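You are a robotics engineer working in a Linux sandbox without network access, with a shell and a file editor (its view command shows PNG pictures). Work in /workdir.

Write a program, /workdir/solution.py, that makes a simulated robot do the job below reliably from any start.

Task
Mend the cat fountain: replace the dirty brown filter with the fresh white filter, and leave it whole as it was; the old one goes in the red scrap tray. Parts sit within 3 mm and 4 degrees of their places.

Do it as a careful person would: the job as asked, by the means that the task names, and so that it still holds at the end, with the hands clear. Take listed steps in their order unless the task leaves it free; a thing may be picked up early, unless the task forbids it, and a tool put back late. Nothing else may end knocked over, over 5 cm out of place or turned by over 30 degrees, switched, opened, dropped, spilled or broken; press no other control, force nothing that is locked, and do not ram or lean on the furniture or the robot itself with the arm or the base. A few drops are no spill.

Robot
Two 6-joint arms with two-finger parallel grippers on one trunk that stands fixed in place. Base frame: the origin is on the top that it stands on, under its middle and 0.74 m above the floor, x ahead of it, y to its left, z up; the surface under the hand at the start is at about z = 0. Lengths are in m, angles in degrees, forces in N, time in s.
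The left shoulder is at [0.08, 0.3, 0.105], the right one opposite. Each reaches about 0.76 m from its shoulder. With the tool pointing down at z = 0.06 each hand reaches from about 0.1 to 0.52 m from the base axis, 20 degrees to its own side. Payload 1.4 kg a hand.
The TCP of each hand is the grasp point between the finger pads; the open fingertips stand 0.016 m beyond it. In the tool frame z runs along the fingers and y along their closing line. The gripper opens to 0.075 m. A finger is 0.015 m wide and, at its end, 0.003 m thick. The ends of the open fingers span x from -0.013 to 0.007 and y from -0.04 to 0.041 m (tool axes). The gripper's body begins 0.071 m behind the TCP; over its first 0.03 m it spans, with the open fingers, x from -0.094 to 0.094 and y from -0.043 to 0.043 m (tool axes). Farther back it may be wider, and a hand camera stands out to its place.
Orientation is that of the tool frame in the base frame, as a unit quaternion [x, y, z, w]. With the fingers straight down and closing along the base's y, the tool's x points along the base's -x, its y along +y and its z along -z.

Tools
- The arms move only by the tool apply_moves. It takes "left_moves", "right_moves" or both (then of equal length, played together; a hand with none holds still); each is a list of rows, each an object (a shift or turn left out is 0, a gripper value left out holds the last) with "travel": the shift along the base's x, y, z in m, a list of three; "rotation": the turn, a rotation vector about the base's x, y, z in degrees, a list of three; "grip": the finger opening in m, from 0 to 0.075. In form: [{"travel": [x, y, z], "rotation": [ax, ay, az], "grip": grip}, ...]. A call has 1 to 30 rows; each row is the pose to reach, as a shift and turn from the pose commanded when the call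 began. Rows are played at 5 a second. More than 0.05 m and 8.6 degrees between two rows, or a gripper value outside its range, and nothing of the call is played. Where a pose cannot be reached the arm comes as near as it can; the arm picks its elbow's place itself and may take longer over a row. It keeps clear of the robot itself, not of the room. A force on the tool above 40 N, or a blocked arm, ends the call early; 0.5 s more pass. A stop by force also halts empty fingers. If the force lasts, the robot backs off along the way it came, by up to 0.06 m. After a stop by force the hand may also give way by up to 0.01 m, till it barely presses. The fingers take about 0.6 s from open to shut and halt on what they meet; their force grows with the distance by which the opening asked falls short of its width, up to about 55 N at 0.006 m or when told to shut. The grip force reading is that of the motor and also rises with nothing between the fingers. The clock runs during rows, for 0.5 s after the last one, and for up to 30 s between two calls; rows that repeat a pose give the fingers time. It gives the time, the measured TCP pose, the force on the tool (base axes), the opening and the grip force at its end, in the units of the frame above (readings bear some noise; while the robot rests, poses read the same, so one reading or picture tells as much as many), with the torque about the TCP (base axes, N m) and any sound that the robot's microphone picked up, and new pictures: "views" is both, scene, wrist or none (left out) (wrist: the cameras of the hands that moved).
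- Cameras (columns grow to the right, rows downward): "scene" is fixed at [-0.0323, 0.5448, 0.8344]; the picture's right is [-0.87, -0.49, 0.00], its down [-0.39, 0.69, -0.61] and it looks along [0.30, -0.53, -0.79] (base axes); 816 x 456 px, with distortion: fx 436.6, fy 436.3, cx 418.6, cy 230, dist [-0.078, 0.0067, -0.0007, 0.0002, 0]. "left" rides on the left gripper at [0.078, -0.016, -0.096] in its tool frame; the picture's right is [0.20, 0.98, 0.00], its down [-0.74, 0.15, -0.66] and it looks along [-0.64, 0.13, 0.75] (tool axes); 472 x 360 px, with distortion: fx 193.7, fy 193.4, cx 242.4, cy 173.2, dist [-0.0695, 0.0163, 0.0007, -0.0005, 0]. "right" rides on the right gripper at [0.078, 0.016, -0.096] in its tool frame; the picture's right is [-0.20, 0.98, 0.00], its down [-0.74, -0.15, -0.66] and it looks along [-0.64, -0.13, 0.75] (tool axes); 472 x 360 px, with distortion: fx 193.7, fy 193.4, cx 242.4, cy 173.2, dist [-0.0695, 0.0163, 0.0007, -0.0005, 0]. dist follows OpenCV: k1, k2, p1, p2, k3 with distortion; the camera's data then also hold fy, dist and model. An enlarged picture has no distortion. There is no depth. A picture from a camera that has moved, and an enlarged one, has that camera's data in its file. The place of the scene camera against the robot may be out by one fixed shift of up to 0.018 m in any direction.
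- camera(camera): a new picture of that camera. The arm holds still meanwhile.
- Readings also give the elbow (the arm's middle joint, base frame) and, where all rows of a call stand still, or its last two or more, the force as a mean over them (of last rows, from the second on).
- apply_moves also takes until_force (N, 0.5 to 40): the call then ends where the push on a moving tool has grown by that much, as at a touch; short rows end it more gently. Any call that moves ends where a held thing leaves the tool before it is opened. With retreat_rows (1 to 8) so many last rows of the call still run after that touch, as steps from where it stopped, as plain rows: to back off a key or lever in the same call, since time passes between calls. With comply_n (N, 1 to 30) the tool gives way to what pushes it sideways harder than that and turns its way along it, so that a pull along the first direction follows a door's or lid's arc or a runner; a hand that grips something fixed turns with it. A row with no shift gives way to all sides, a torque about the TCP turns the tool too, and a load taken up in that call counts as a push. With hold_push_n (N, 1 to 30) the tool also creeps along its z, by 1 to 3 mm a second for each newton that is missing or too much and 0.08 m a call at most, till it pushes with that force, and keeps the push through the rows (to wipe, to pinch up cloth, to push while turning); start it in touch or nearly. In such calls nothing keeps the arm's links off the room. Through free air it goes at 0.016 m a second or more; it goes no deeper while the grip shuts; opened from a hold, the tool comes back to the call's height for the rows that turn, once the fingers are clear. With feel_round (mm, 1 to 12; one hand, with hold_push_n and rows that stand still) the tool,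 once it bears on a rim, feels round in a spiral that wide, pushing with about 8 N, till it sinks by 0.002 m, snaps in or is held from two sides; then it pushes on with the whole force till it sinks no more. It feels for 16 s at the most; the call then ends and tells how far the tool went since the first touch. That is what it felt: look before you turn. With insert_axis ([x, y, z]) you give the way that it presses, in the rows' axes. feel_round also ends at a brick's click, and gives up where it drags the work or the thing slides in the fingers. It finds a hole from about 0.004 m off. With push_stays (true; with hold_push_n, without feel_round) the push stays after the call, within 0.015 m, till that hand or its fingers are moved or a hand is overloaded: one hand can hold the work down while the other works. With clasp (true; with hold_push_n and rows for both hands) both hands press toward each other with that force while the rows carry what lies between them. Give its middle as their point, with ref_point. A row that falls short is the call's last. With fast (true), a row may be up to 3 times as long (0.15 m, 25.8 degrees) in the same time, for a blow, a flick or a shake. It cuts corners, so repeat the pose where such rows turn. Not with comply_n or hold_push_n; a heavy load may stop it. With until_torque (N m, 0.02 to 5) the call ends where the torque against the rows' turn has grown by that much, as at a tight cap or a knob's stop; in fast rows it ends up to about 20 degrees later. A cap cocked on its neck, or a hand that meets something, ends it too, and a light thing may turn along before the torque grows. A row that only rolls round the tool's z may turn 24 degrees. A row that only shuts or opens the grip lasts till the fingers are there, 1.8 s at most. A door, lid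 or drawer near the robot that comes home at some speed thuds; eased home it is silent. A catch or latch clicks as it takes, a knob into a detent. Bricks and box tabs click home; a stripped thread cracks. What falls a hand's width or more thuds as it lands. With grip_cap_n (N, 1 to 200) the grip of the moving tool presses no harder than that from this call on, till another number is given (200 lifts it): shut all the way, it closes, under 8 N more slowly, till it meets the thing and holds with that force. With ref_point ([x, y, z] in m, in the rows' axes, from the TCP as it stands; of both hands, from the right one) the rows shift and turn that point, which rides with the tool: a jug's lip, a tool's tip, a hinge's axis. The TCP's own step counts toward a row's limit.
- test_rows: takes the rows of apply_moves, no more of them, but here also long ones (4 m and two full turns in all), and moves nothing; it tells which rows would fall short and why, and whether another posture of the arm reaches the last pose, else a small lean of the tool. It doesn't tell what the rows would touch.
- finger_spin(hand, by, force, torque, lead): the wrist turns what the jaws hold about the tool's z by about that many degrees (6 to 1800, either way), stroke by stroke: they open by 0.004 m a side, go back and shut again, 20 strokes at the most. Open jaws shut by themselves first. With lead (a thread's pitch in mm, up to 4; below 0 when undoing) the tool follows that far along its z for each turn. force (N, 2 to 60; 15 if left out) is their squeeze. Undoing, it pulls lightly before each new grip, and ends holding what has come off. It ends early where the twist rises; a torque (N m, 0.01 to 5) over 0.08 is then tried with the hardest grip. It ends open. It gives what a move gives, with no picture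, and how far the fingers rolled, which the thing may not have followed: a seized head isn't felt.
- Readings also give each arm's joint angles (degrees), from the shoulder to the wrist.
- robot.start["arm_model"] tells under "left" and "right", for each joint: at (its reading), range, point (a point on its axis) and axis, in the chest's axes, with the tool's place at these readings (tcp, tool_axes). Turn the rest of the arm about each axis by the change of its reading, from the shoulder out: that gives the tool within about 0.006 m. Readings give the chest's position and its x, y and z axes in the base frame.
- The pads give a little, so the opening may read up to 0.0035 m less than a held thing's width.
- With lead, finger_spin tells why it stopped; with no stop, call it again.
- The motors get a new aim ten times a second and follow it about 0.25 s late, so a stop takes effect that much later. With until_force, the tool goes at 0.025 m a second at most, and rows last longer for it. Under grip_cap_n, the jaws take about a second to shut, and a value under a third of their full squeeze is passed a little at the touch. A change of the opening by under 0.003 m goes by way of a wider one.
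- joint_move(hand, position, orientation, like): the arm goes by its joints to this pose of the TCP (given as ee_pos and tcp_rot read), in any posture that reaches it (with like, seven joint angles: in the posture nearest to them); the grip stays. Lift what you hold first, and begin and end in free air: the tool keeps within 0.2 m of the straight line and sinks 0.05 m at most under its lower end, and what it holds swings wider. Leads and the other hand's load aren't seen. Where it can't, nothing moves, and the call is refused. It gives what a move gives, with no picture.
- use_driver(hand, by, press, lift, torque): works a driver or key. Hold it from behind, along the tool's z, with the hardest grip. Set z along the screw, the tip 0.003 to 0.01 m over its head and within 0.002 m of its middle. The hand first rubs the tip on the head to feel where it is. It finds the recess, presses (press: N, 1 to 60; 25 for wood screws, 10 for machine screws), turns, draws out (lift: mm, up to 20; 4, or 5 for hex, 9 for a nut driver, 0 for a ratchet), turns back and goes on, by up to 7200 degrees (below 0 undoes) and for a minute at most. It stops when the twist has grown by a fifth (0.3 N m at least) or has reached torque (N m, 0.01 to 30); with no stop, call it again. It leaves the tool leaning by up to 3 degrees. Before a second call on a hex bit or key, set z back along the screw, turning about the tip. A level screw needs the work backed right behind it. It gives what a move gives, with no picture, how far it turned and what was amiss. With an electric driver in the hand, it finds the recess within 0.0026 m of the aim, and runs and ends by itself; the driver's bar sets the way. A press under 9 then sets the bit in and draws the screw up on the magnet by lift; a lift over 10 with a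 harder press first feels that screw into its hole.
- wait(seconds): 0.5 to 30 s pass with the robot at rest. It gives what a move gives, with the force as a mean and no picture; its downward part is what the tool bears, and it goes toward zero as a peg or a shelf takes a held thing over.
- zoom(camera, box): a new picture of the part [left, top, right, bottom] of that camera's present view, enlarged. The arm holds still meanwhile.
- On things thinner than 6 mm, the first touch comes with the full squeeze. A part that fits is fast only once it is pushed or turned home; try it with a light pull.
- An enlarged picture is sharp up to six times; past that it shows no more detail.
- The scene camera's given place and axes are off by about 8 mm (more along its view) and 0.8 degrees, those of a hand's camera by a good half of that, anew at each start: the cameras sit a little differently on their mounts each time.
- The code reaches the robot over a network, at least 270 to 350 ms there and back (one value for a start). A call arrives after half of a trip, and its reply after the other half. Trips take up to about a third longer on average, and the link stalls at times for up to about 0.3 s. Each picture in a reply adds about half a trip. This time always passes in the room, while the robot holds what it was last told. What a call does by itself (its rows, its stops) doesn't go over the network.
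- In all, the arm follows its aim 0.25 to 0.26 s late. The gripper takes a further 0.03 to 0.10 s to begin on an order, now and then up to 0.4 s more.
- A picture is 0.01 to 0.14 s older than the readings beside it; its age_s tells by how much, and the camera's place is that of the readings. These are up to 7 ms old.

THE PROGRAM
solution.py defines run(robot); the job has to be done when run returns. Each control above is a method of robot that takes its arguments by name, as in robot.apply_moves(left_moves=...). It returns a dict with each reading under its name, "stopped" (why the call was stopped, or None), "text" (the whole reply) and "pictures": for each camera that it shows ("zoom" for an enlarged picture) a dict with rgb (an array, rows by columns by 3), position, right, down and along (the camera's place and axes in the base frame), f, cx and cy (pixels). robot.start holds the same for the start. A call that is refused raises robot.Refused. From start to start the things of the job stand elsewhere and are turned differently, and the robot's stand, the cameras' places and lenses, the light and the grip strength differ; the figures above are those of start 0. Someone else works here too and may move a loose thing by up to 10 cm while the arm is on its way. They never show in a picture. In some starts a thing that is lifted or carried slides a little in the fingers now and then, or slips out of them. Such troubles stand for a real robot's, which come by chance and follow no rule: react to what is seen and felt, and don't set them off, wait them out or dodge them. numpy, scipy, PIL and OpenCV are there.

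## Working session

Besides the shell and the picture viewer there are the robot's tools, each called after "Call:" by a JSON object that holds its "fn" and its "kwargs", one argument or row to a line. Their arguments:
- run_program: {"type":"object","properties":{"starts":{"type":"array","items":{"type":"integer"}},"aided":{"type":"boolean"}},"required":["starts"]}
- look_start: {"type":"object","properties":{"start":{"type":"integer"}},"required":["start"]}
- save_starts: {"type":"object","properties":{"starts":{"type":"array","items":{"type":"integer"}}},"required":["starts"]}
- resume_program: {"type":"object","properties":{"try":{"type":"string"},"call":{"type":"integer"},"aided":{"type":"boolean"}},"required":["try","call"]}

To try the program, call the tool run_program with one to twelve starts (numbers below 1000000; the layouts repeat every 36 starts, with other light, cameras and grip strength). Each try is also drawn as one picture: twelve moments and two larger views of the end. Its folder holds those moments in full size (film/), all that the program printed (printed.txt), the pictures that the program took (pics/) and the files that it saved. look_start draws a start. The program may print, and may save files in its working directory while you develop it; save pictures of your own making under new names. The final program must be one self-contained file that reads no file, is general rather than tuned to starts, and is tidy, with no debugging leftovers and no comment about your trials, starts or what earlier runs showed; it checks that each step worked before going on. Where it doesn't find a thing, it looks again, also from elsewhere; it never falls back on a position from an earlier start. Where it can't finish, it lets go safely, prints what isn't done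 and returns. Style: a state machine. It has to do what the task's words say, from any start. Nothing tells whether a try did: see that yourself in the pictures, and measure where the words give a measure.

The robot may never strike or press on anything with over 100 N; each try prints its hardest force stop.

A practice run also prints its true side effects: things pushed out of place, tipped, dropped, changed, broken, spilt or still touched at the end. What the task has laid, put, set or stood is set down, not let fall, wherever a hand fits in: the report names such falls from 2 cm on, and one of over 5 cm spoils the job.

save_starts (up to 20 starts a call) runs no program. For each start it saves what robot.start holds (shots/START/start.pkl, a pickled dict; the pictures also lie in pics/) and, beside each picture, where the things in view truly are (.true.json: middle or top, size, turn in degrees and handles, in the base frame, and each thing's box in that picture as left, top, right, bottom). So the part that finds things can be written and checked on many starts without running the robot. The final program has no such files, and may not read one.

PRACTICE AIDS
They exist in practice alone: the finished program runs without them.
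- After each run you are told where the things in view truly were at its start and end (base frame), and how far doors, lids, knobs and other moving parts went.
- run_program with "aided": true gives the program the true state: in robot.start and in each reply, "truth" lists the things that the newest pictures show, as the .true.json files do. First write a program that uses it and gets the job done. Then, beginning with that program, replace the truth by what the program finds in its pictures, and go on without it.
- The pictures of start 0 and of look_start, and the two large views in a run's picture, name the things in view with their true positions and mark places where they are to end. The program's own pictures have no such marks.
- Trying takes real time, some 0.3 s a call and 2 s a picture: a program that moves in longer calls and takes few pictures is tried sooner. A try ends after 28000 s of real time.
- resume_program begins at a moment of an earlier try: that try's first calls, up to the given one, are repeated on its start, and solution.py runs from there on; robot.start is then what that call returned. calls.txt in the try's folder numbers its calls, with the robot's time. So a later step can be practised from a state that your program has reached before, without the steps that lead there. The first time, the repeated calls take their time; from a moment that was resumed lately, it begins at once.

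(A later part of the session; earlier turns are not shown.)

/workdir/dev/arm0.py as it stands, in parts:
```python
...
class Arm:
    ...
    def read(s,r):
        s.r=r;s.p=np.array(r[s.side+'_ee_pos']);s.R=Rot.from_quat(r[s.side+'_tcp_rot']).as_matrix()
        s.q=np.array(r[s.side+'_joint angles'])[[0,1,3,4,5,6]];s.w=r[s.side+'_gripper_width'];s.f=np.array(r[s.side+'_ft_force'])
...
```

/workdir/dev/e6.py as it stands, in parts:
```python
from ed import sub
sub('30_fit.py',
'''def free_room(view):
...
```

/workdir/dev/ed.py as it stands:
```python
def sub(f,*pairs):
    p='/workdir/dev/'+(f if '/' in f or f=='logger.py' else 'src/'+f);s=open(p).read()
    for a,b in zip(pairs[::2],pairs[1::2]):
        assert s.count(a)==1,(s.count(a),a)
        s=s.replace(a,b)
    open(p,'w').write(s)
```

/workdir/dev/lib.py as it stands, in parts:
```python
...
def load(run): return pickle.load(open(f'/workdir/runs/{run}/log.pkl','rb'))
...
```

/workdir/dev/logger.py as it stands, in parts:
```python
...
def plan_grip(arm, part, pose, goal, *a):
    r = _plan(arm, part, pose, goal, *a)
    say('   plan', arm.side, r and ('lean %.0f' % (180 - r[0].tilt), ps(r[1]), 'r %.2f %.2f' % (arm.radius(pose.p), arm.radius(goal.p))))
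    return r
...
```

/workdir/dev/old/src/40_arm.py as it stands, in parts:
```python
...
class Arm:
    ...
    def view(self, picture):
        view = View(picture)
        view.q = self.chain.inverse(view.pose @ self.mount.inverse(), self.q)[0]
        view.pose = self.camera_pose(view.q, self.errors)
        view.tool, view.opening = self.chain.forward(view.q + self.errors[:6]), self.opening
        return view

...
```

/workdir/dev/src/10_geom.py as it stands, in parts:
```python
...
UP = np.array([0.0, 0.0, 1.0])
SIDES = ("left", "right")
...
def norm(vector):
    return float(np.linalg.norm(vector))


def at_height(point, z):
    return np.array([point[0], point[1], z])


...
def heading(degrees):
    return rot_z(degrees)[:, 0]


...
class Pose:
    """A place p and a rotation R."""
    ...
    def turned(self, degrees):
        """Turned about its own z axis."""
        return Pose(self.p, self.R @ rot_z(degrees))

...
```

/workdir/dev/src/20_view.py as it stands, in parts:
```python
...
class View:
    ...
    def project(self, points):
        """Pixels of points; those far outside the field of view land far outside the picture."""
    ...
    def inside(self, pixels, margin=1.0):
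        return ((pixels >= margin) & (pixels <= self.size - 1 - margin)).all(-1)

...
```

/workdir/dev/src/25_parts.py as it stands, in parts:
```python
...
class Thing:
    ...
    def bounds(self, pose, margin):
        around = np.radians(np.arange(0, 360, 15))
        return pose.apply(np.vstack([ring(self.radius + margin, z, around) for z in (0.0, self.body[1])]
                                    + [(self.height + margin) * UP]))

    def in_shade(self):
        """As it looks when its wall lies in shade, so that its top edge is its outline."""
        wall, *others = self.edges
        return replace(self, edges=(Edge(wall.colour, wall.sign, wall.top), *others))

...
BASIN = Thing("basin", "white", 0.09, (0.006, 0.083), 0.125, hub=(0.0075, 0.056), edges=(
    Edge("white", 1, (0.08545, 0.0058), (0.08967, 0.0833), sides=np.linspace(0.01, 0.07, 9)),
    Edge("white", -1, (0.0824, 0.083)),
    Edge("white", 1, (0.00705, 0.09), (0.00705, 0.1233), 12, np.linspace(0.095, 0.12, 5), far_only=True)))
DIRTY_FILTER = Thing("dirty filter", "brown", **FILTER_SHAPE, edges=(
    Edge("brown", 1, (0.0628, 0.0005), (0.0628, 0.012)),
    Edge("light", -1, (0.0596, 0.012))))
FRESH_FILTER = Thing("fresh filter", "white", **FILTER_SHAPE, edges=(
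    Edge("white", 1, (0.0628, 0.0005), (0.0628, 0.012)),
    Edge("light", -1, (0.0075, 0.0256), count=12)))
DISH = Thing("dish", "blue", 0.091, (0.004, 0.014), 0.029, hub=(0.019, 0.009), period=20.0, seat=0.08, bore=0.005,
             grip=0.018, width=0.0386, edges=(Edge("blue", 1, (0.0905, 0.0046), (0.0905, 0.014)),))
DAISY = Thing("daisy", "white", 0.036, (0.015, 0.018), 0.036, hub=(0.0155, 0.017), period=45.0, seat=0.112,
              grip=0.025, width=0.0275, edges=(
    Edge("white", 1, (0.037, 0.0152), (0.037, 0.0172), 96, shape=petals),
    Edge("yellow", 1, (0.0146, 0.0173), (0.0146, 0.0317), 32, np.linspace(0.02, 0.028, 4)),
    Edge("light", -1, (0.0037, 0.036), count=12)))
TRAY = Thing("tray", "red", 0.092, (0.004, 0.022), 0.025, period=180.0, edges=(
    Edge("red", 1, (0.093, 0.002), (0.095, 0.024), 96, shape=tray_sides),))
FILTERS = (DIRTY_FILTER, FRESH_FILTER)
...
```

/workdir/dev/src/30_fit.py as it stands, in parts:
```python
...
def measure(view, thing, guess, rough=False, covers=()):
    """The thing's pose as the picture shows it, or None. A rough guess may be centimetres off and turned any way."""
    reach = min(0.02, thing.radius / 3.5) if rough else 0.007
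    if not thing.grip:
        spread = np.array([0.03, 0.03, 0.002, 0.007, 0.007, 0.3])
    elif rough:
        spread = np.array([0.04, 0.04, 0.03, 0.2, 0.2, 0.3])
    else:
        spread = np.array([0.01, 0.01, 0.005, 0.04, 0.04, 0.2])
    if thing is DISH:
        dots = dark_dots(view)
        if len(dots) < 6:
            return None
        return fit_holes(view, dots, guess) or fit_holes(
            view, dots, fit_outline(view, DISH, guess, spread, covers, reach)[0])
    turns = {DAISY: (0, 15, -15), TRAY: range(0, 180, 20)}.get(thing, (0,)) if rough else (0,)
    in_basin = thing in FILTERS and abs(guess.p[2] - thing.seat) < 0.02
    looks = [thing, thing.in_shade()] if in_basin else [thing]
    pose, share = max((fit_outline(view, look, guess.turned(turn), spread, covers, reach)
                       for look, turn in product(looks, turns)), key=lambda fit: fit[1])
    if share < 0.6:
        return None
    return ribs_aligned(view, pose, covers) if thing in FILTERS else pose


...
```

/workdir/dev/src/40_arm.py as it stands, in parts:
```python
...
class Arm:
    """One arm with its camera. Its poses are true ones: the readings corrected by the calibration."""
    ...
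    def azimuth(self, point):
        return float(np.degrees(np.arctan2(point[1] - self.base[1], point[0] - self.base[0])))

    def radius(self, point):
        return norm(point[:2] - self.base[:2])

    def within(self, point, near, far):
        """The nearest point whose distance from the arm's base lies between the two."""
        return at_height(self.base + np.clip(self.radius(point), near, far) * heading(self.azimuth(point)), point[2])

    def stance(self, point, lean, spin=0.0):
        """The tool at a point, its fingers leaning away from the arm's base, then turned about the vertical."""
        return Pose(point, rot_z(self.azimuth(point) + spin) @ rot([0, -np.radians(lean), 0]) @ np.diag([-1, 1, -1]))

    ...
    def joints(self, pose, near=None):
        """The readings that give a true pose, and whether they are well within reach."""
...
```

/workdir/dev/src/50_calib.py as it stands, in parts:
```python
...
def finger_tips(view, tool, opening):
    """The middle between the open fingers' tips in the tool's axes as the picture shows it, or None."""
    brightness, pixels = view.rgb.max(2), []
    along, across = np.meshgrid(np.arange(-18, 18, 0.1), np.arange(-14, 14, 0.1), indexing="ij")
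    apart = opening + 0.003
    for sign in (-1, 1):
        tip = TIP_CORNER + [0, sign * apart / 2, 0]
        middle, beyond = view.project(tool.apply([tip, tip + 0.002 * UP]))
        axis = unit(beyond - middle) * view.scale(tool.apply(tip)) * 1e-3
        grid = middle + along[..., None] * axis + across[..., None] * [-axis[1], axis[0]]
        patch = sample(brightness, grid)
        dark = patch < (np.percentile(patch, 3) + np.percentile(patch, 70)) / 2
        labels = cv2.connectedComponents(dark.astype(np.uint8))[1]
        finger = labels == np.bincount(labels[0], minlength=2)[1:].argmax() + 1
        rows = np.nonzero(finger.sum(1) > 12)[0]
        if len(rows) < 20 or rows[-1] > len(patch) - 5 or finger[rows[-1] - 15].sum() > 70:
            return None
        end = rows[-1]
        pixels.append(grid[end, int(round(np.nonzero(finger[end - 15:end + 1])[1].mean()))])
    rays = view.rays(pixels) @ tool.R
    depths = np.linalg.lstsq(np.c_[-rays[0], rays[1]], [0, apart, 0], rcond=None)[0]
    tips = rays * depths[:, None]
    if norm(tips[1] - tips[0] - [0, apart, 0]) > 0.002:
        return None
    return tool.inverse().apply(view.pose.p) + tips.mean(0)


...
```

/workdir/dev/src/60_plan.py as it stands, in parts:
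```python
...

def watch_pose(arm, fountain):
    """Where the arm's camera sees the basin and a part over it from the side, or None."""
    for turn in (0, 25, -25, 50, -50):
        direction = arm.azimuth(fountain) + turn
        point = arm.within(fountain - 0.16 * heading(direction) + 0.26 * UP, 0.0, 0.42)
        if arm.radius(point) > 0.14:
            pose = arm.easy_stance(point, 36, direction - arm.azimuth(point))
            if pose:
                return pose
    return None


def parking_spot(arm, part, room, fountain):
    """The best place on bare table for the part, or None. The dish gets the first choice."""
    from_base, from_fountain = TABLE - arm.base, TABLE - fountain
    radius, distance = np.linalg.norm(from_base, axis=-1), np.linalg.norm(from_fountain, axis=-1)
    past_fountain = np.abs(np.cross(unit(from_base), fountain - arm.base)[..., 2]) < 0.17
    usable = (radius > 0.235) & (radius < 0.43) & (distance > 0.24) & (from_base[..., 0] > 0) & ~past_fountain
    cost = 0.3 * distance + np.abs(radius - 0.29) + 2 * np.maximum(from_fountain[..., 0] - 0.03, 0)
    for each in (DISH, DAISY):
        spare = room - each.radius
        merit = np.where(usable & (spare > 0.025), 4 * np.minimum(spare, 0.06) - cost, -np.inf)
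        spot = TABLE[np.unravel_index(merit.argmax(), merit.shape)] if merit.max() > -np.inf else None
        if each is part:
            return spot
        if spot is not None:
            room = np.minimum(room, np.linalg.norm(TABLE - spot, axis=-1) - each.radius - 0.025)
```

View /workdir/dev/a.jpg

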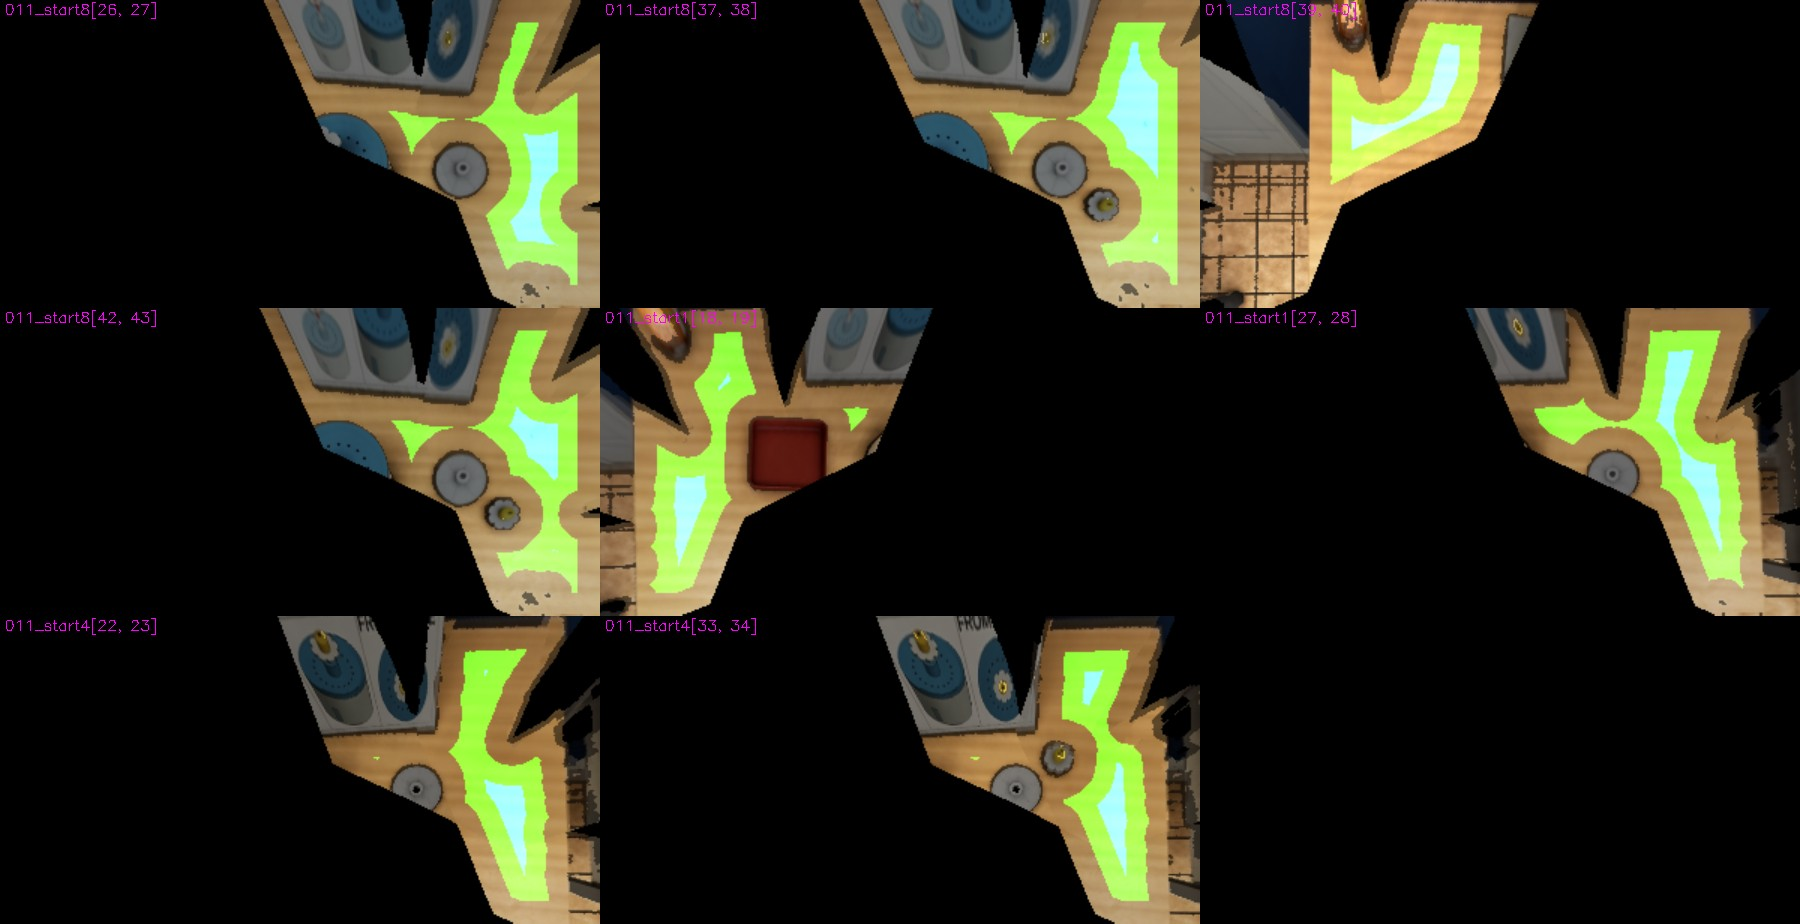

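```bash
cd /workdir/dev; cat > e7.py <<'EOF'
from ed import sub
sub('30_fit.py',
'''    if not thing.grip:
        spread = np.array([0.03, 0.03, 0.002, 0.007, 0.007, 0.3])
    elif rough:
        spread = np.array([0.04, 0.04, 0.03, 0.2, 0.2, 0.3])
    else:
        spread = np.array([0.01, 0.01, 0.005, 0.04, 0.04, 0.2])
''','''    shift, rise, lean = {BASIN: (0.03, 0.002, 0.007), TRAY: (0.03, 0.005, 0.02)}.get(
        thing, (0.04, 0.03, 0.2) if rough else (0.01, 0.005, 0.04))
    spread = np.array([shift, shift, rise, lean, lean, 0.3 if thing in (DAISY, TRAY) else 1e-4])
''',
'''    in_basin = thing in FILTERS and abs(guess.p[2] - thing.seat) < 0.02
    looks = [thing, thing.in_shade()] if in_basin else [thing]
''','''    looks = [thing, thing.in_shade()] if thing in FILTERS else [thing]
''')
sub('50_calib.py','''    brightness, pixels = view.rgb.max(2), []''','''    brightness, pixels = view.rgb.max(2) + 1.5 * np.ptp(view.rgb, axis=2), []''')
EOF
python3 e7.py
cat > t6.py <<'EOF'
exec(open('/workdir/dev/lib.py').read())
class R:
    def __init__(s,st): s.start=st
Arm.permits=lambda s,p: True
def truth(n):
    T={}
    for f in glob.glob(f'/workdir/shots/{n}/pics/*.true.json'):
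        j=json.load(open(f)); 
        for t in (j if isinstance(j,list) else j.get('things',j.get('truth',[]))): T[t['name']]=t
    return T
if __name__=='__main__':
  for n in range(36):
    if not os.path.exists(f'/workdir/shots/{n}/start.pkl'): continue
    st=pickle.load(open(f'/workdir/shots/{n}/start.pkl','rb'));T=truth(n)
    arms=[Arm(R(st),s) for s in SIDES]
    g=lambda k: np.array(T[k]['centre']) if k in T else None
    F=g('blue fountain dish');W=g('fresh white filter');Y=g('red scrap tray')
    out=[]
    for nm,p in (('F',F),('W',W),('T',Y)): out.append('%s %s r %.2f %.2f'%(nm,np.round(p[:2]*100).astype(int),*[a.radius(p) for a in arms]) if p is not None else nm+' ?')
    F0=at_height(F,0)
    res=[]
    for a in arms:
        r=''
        r+='d' if plan_grip(a,DISH,Pose(at_height(F,DISH.seat)),Pose(at_height(F,DISH.seat)),F0,False) else '-'
        r+='o' if Y is not None and plan_grip(a,DIRTY_FILTER,Pose(at_height(F,.056)),Pose(at_height(Y,.004)),F0,True) else '-'
        r+='n' if W is not None and plan_grip(a,FRESH_FILTER,Pose(at_height(W,0)),Pose(at_height(F,.056)),F0,False) else '-'
        r+='w' if watch_pose(a,F0) else '-'
        res.append(r)
    print(n,' | '.join(out),res,flush=True)
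EOF
ls ../shots/0 ../shots/0/pics; head -c 700 ../shots/0/pics/*scene*.true.json; time python3 t6.py
```

```text
../shots/0:
pics
start.pkl

../shots/0/pics:
000_left.json
000_left.png
000_left.true.json
000_right.json
000_right.png
000_right.true.json
000_scene.json
000_scene.png
000_scene.true.json
{"time_s": 0.0, "things": [{"name": "fountain basin", "centre": [0.285, -0.052, 0.063], "size": [0.18, 0.18, 0.125], "yaw": -140.0, "tilt": 0, "foot_top_z": [0.0, 0.125], "box": [392, 211, 467, 250]}, {"name": "fresh white filter", "centre": [0.374, -0.279, 0.013], "size": [0.126, 0.126, 0.026], "yaw": -178.0, "tilt": 0, "foot_top_z": [0.0, 0.026], "box": [418, 139, 463, 171]}, {"name": "blue fountain dish", "centre": [0.285, -0.052, 0.095], "size": [0.182, 0.182, 0.029], "yaw": -140.0, "tilt": 0, "foot_top_z": [0.08, 0.109], "box": [390, 170, 469, 231]}, {"name": "daisy spout", "centre": [0.285, -0.052, 0.13], "size": [0.07, 0.07, 0.036], "yaw": -140.0, "tilt": 0, "foot_top_z": [0.112, 0.140 F [28 -5] r 0.42 0.33 | W [ 37 -28] r 0.66 0.31 | T [27 28] r 0.21 0.62 ['do-w', 'd-nw']
1 F [31 -1] r 0.39 0.38 | W [ 26 -31] r 0.64 0.20 | T [33 29] r 0.27 0.64 ['do-w', 'd-nw']
2 F [24  0] r 0.35 0.35 | W [ 40 -20] r 0.60 0.35 | T [26 26] r 0.21 0.60 ['do-w', 'd-nw']
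3 F [30  3] r 0.36 0.40 | W [ 29 -25] r 0.60 0.24 | T [36 26] r 0.31 0.64 ['do-w', 'd-nw']
4 F [23 -2] r 0.36 0.33 | W [ 26 -30] r 0.63 0.20 | T [26 30] r 0.20 0.63 ['do-w', 'd-nw']
5 F [26 -6] r 0.41 0.31 | W [ 28 -42] r 0.76 0.26 | T [30 15] r 0.28 0.51 ['do-w', 'd-nw']
6 F [24 -6] r 0.40 0.30 | W [ 28 -32] r 0.65 0.22 | T [27 27] r 0.21 0.61 ['do-w', 'd-n-']
7 F [23 -3] r 0.37 0.32 | W [ 30 -26] r 0.61 0.25 | T [29 30] r 0.23 0.64 ['do-w', 'd-nw']
8 F [ 22 -17] r 0.49 0.21 | W [ 24 -42] r 0.75 0.22 | T [18  7] r 0.26 0.39 ['do-w', 'don-']
9 F [28 -6] r 0.42 0.33 | W [ 26 -34] r 0.67 0.21 | T [26 23] r 0.22 0.57 ['do-w', 'd-nw']
10 F [30  2] r 0.37 0.39 | W [ 27 -28] r 0.62 0.21 | T [26 34] r 0.20 0.67 ['do-w', 'd-nw']
11 F [27  0] r 0.37 0.36 | W [ 37 -26] r 0.64 0.31 | T [34 28] r 0.28 0.65 ['do-w', 'd-nw']
12 F [20  9] r 0.25 0.42 | W [ 17 -15] r 0.46 0.18 | T [25 39] r 0.21 0.72 ['don-', 'd-nw']
13 F [34  1] r 0.40 0.42 | W [ 25 -22] r 0.56 0.21 | T [28 26] r 0.22 0.60 ['do-w', 'd-nw']
14 F [24  0] r 0.35 0.35 | W [ 30 -23] r 0.58 0.25 | T [40 26] r 0.34 0.66 ['do-w', 'd-nw']
15 F [27 -4] r 0.40 0.34 | W [ 27 -28] r 0.62 0.22 | T [30 22] r 0.25 0.58 ['do-w', 'd-nw']
16 F [33 -5] r 0.44 0.37 | W [ 36 -33] r 0.70 0.31 | T [33 23] r 0.28 0.60 ['do-w', 'd-nw']
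18 F [30  1] r 0.38 0.39 | W [ 41 -22] r 0.62 0.36 | T [27 28] r 0.21 0.61 ['do-w', 'd-nw']
19 F [29  0] r 0.38 0.38 | W [ 24 -23] r 0.56 0.19 | T [30 23] r 0.25 0.58 ['do-w', 'd-nw']
20 F [32 -8] r 0.46 0.34 | W [ 33 -33] r 0.68 0.27 | T [33 29] r 0.27 0.65 ['do-w', 'd-nw']
21 F [25  2] r 0.34 0.37 | W [ 32 -19] r 0.56 0.29 | T [24 33] r 0.18 0.66 ['do-w', 'd-nw']
22 F [24  7] r 0.29 0.41 | W [ 23 -16] r 0.49 0.22 | T [37 38] r 0.32 0.75 ['don-', 'd-nw']
23 F [22  3] r 0.32 0.36 | W [ 27 -26] r 0.60 0.21 | T [33 28] r 0.27 0.64 ['do-w', 'd-nw']
24 F [23  4] r 0.31 0.38 | W [ 34 -23] r 0.60 0.28 | T [26 33] r 0.20 0.66 ['do-w', 'd-nw']
25 F [23 -4] r 0.38 0.31 | W [ 23 -31] r 0.64 0.17 | T [29 23] r 0.24 0.58 ['do-w', 'd-nw']
26 F [26  5] r 0.32 0.41 | W [ 32 -22] r 0.58 0.27 | T [24 32] r 0.18 0.65 ['do-w', 'd-nw']
27 F [26 -4] r 0.40 0.33 | W [ 30 -28] r 0.63 0.24 | T [28 25] r 0.23 0.59 ['do-w', 'd-nw']
28 F [24  6] r 0.30 0.41 | W [ 23 -14] r 0.47 0.23 | T [28 28] r 0.22 0.62 ['donw', 'd-nw']
29 F [31  1] r 0.38 0.40 | W [ 44 -25] r 0.67 0.38 | T [27 33] r 0.22 0.67 ['do-w', 'd-nw']
30 F [27  4] r 0.34 0.40 | W [ 31 -20] r 0.55 0.27 | T [26 34] r 0.20 0.67 ['do-w', 'd-nw']
31 F [37 21] r 0.33 0.60 | W [21  8] r 0.27 0.41 | T [52 46] r 0.49 0.89 ['donw', '---w']
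32 F [36 19] r 0.31 0.57 | W [13 12] r 0.19 0.43 | T [24 44] r 0.23 0.76 ['donw', '---w']
33 F [21  0] r 0.34 0.34 | W [ 23 -25] r 0.57 0.17 | T [26 26] r 0.20 0.60 ['do-w', 'd-nw']
34 F [33 -3] r 0.43 0.38 | W [ 32 -28] r 0.63 0.26 | T [30 25] r 0.24 0.60 ['do-w', 'd-nw']
35 F [24  1] r 0.34 0.35 | W [ 24 -28] r 0.60 0.18 | T [24 25] r 0.19 0.58 ['do-w', 'd-nw']
real	4m8.053s
user	3m53.776s
sys	0m0.561s
```

```bash
cd /workdir/dev; cat > t7.py <<'EOF'
__name__='x';exec(open('/workdir/dev/t6.py').read())
st=pickle.load(open(f'/workdir/shots/0/start.pkl','rb'))
arms=[Arm(R(st),s) for s in SIDES]
def watch2(arm, fountain):
    sights = BASIN.bounds(Pose(fountain), 0.0)
    options = product(range(-100, 101, 20), range(15, 60, 3), range(-90, 91, 15))
    inward = -np.sign(arm.base[1])
    for turn, lean, roll in sorted(options, key=lambda o: 0.3 * abs(o[0] - 5*inward) + abs(o[1] - 36) + 0.2 * abs(o[2])):
        point = arm.within(fountain - 0.16 * heading(arm.azimuth(fountain) + turn) + 0.26 * UP, 0.0, 0.42)
        pose = arm.stance(point, lean).turned(roll)
        arm.lens.pose = pose @ arm.mount
        pixels = arm.lens.project(sights)
        if (arm.radius(point) > 0.14 and arm.lens.inside(pixels, 5).all() and pixels[:, 1].max() < 165
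                and arm.joints(pose)[1]):
            return pose,(turn,lean,roll)
    return None,None
for a in arms:
  for r in (0.17,0.2,0.23,0.26,0.3,0.33,0.38,0.45,0.55,0.62,0.7):
    F=a.base+r*heading(-40*np.sign(a.base[1]))
    def desc(p):
        if p is None: return None
        c=p@a.mount;a.lens.pose=c;px=a.lens.project(BASIN.bounds(Pose(F),0));d=c.p-F
        return 'cam h %.2f z %.2f elev %.0f px %s %s lean %.0f'%(norm(d[:2]),d[2],np.degrees(np.arctan2(d[2]-.1,norm(d[:2]))),px.min(0).round(),px.max(0).round(),180-p.tilt)
    t=time.time();p,o=watch2(a,F)
    print(a.side,r,'|',desc(watch_pose(a,F)),'|',o,desc(p),'%.1fs'%(time.time()-t))
EOF
python3 t7.py
```

```text
left 0.17 | None | None None 0.9s
left 0.2 | None | None None 1.1s
left 0.23 | None | (40, 36, -30) cam h 0.24 z 0.30 elev 40 px [305.  19.] [458. 157.] lean 36 0.3s
left 0.26 | None | (40, 36, -30) cam h 0.25 z 0.30 elev 39 px [294.  28.] [436. 157.] lean 36 0.3s
left 0.3 | None | (20, 36, -15) cam h 0.27 z 0.30 elev 35 px [247.  16.] [364. 134.] lean 36 0.4s
left 0.33 | cam h 0.28 z 0.29 elev 34 px [184.  -2.] [296. 118.] lean 36 | (0, 33, 0) cam h 0.28 z 0.30 elev 35 px [184.  10.] [293. 126.] lean 33 0.0s
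left 0.38 | cam h 0.28 z 0.29 elev 34 px [184.  -2.] [296. 118.] lean 36 | (0, 33, 0) cam h 0.28 z 0.30 elev 35 px [184.  10.] [293. 126.] lean 33 0.0s
left 0.45 | cam h 0.28 z 0.29 elev 34 px [184.  -2.] [296. 118.] lean 36 | (0, 33, 0) cam h 0.28 z 0.30 elev 35 px [184.  10.] [293. 126.] lean 33 0.0s
left 0.55 | cam h 0.28 z 0.29 elev 34 px [184.  -2.] [296. 118.] lean 36 | (0, 33, 0) cam h 0.28 z 0.30 elev 35 px [184.  10.] [293. 126.] lean 33 0.0s
left 0.62 | cam h 0.32 z 0.29 elev 31 px [187.  25.] [287. 127.] lean 36 | (0, 36, 0) cam h 0.32 z 0.29 elev 31 px [187.  25.] [287. 127.] lean 36 0.0s
left 0.7 | cam h 0.40 z 0.29 elev 26 px [191.  63.] [274. 140.] lean 36 | (0, 36, 0) cam h 0.40 z 0.29 elev 26 px [191.  63.] [274. 140.] lean 36 0.0s
right 0.17 | None | None None 0.9s
right 0.2 | None | None None 1.2s
right 0.23 | None | (-40, 36, 30) cam h 0.24 z 0.30 elev 40 px [28. 19.] [181. 156.] lean 36 0.3s
right 0.26 | None | (-40, 36, 30) cam h 0.25 z 0.30 elev 39 px [50. 27.] [191. 157.] lean 36 0.3s
right 0.3 | None | (-20, 36, 15) cam h 0.27 z 0.30 elev 36 px [121.  15.] [238. 134.] lean 36 0.4s
right 0.33 | cam h 0.28 z 0.29 elev 34 px [189.  -2.] [301. 118.] lean 36 | (0, 33, 0) cam h 0.28 z 0.30 elev 35 px [192.  10.] [301. 125.] lean 33 0.0s
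right 0.38 | cam h 0.28 z 0.29 elev 34 px [189.  -2.] [301. 118.] lean 36 | (0, 33, 0) cam h 0.28 z 0.30 elev 35 px [192.  10.] [301. 125.] lean 33 0.0s
right 0.45 | cam h 0.28 z 0.29 elev 34 px [189.  -2.] [301. 118.] lean 36 | (0, 33, 0) cam h 0.28 z 0.30 elev 35 px [192.  10.] [301. 125.] lean 33 0.0s
right 0.55 | cam h 0.28 z 0.29 elev 34 px [189.  -2.] [301. 118.] lean 36 | (0, 33, 0) cam h 0.28 z 0.30 elev 35 px [192.  10.] [301. 125.] lean 33 0.0s
right 0.62 | cam h 0.32 z 0.29 elev 31 px [198.  24.] [298. 126.] lean 36 | (0, 36, 0) cam h 0.32 z 0.29 elev 31 px [198.  24.] [298. 126.] lean 36 0.0s
right 0.7 | cam h 0.40 z 0.29 elev 26 px [211.  62.] [294. 140.] lean 36 | (0, 36, 0) cam h 0.40 z 0.29 elev 26 px [211.  62.] [294. 140.] lean 36 0.0s
```

```bash
cd /workdir/dev; python3 - <<'EOF'
import re
s=open('src/60_plan.py').read()
a=s.index('def watch_pose');b=s.index('def parking_spot')
s=s[:a]+'''def watch_pose(arm, fountain):
    """Where the arm's camera best sees the basin and a part over it from the side, clear of its own fingers."""
    sights, options = BASIN.bounds(Pose(fountain), 0.0), []
    for distance, turn, lean, roll in product((0.16, 0.2), range(0, 101, 20), range(15, 60, 3), range(0, 91, 15)):
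        outward = np.sign(arm.base[1])
        point = fountain - distance * heading(arm.azimuth(fountain) - outward * turn) + 0.26 * UP
        pose = arm.stance(arm.within(point, 0.15, 0.42), lean).turned(outward * roll)
        arm.lens.pose = pose @ arm.mount
        pixels = arm.lens.project(sights) / arm.lens.size
        astray = np.abs(pixels - np.clip(pixels, 0.02, [0.98, 0.42])).max() + max(0.155 - norm((pose.p - fountain)[:2]), 0) * 20
        options.append((400 * astray + 100 * distance + 0.3 * turn + abs(lean - 36) + 0.2 * roll, pose))
    return next(pose for _, pose in sorted(options, key=lambda option: option[0]) if arm.joints(pose)[1])


'''+s[b:]
open('src/60_plan.py','w').write(s)
EOF
sed -i 's/t=time.time();p,o=watch2(a,F)/t=time.time();p=watch_pose(a,F);o=(p.p-F).round(2)*100/; s/desc(watch_pose(a,F)),/F.round(2)*100,/; s/(0.17,0.2,/(0.12,0.17,0.2,/' t7.py; python3 t7.py
```

```text
left 0.12 | [15. 22.  0.] | [ 8. 14. 26.] cam h 0.19 z 0.33 elev 51 px [-71.  66.] [144. 215.] lean 33 0.8s
left 0.17 | [19. 19.  0.] | [ 3. 16. 26.] cam h 0.21 z 0.32 elev 45 px [-48.  48.] [150. 196.] lean 36 0.7s
left 0.2 | [21. 17.  0.] | [ 3. 16. 26.] cam h 0.22 z 0.32 elev 45 px [-35.   8.] [158. 163.] lean 30 0.4s
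left 0.23 | [24. 15.  0.] | [-3. 16. 26.] cam h 0.25 z 0.30 elev 39 px [24. 35.] [178. 168.] lean 39 0.5s
left 0.26 | [26. 13.  0.] | [-5. 18. 26.] cam h 0.27 z 0.30 elev 37 px [25. 16.] [175. 149.] lean 36 0.6s
left 0.3 | [29. 11.  0.] | [-8. 14. 26.] cam h 0.27 z 0.30 elev 36 px [121.  13.] [237. 132.] lean 33 0.6s
left 0.33 | [31.  9.  0.] | [-12.  10.  26.] cam h 0.28 z 0.30 elev 35 px [184.  10.] [293. 126.] lean 33 0.6s
left 0.38 | [35.  6.  0.] | [-12.  10.  26.] cam h 0.28 z 0.30 elev 35 px [184.  10.] [293. 126.] lean 33 0.6s
left 0.45 | [40.  1.  0.] | [-12.  10.  26.] cam h 0.28 z 0.30 elev 35 px [184.  10.] [293. 126.] lean 33 0.6s
left 0.55 | [48. -5.  0.] | [-12.  10.  26.] cam h 0.28 z 0.30 elev 35 px [184.  10.] [293. 126.] lean 33 0.6s
left 0.62 | [ 53. -10.   0.] | [-15.  13.  26.] cam h 0.32 z 0.29 elev 31 px [187.  25.] [287. 127.] lean 36 0.5s
left 0.7 | [ 60. -15.   0.] | [-21.  18.  26.] cam h 0.40 z 0.29 elev 26 px [191.  63.] [274. 140.] lean 36 0.5s
right 0.12 | [ 15. -22.   0.] | [  8. -14.  26.] cam h 0.19 z 0.33 elev 51 px [341.  65.] [553. 214.] lean 33 0.9s
right 0.17 | [ 19. -19.   0.] | [  3. -16.  26.] cam h 0.21 z 0.32 elev 45 px [335.  47.] [531. 195.] lean 36 0.8s
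right 0.2 | [ 21. -17.   0.] | [  3. -16.  26.] cam h 0.23 z 0.32 elev 44 px [323.  60.] [490. 196.] lean 36 0.8s
right 0.23 | [ 24. -15.   0.] | [ -3. -16.  26.] cam h 0.25 z 0.30 elev 39 px [307.  34.] [459. 167.] lean 39 0.7s
right 0.26 | [ 26. -13.   0.] | [ -5. -18.  26.] cam h 0.27 z 0.30 elev 37 px [310.  15.] [459. 148.] lean 36 0.6s
right 0.3 | [ 29. -11.   0.] | [ -8. -14.  26.] cam h 0.27 z 0.30 elev 36 px [248.  12.] [364. 131.] lean 33 0.5s
right 0.33 | [31. -9.  0.] | [-12. -10.  26.] cam h 0.28 z 0.30 elev 35 px [192.  10.] [301. 125.] lean 33 0.7s
right 0.38 | [35. -6.  0.] | [-12. -10.  26.] cam h 0.28 z 0.30 elev 35 px [192.  10.] [301. 125.] lean 33 0.6s
right 0.45 | [40. -1.  0.] | [-12. -10.  26.] cam h 0.28 z 0.30 elev 35 px [192.  10.] [301. 125.] lean 33 0.5s
right 0.55 | [48.  5.  0.] | [-12. -10.  26.] cam h 0.28 z 0.30 elev 35 px [192.  10.] [301. 125.] lean 33 0.5s
right 0.62 | [53. 10.  0.] | [-15. -13.  26.] cam h 0.32 z 0.29 elev 31 px [198.  24.] [298. 126.] lean 36 0.6s
right 0.7 | [60. 15.  0.] | [-21. -18.  26.] cam h 0.40 z 0.29 elev 26 px [211.  62.] [294. 140.] lean 36 0.5s
```

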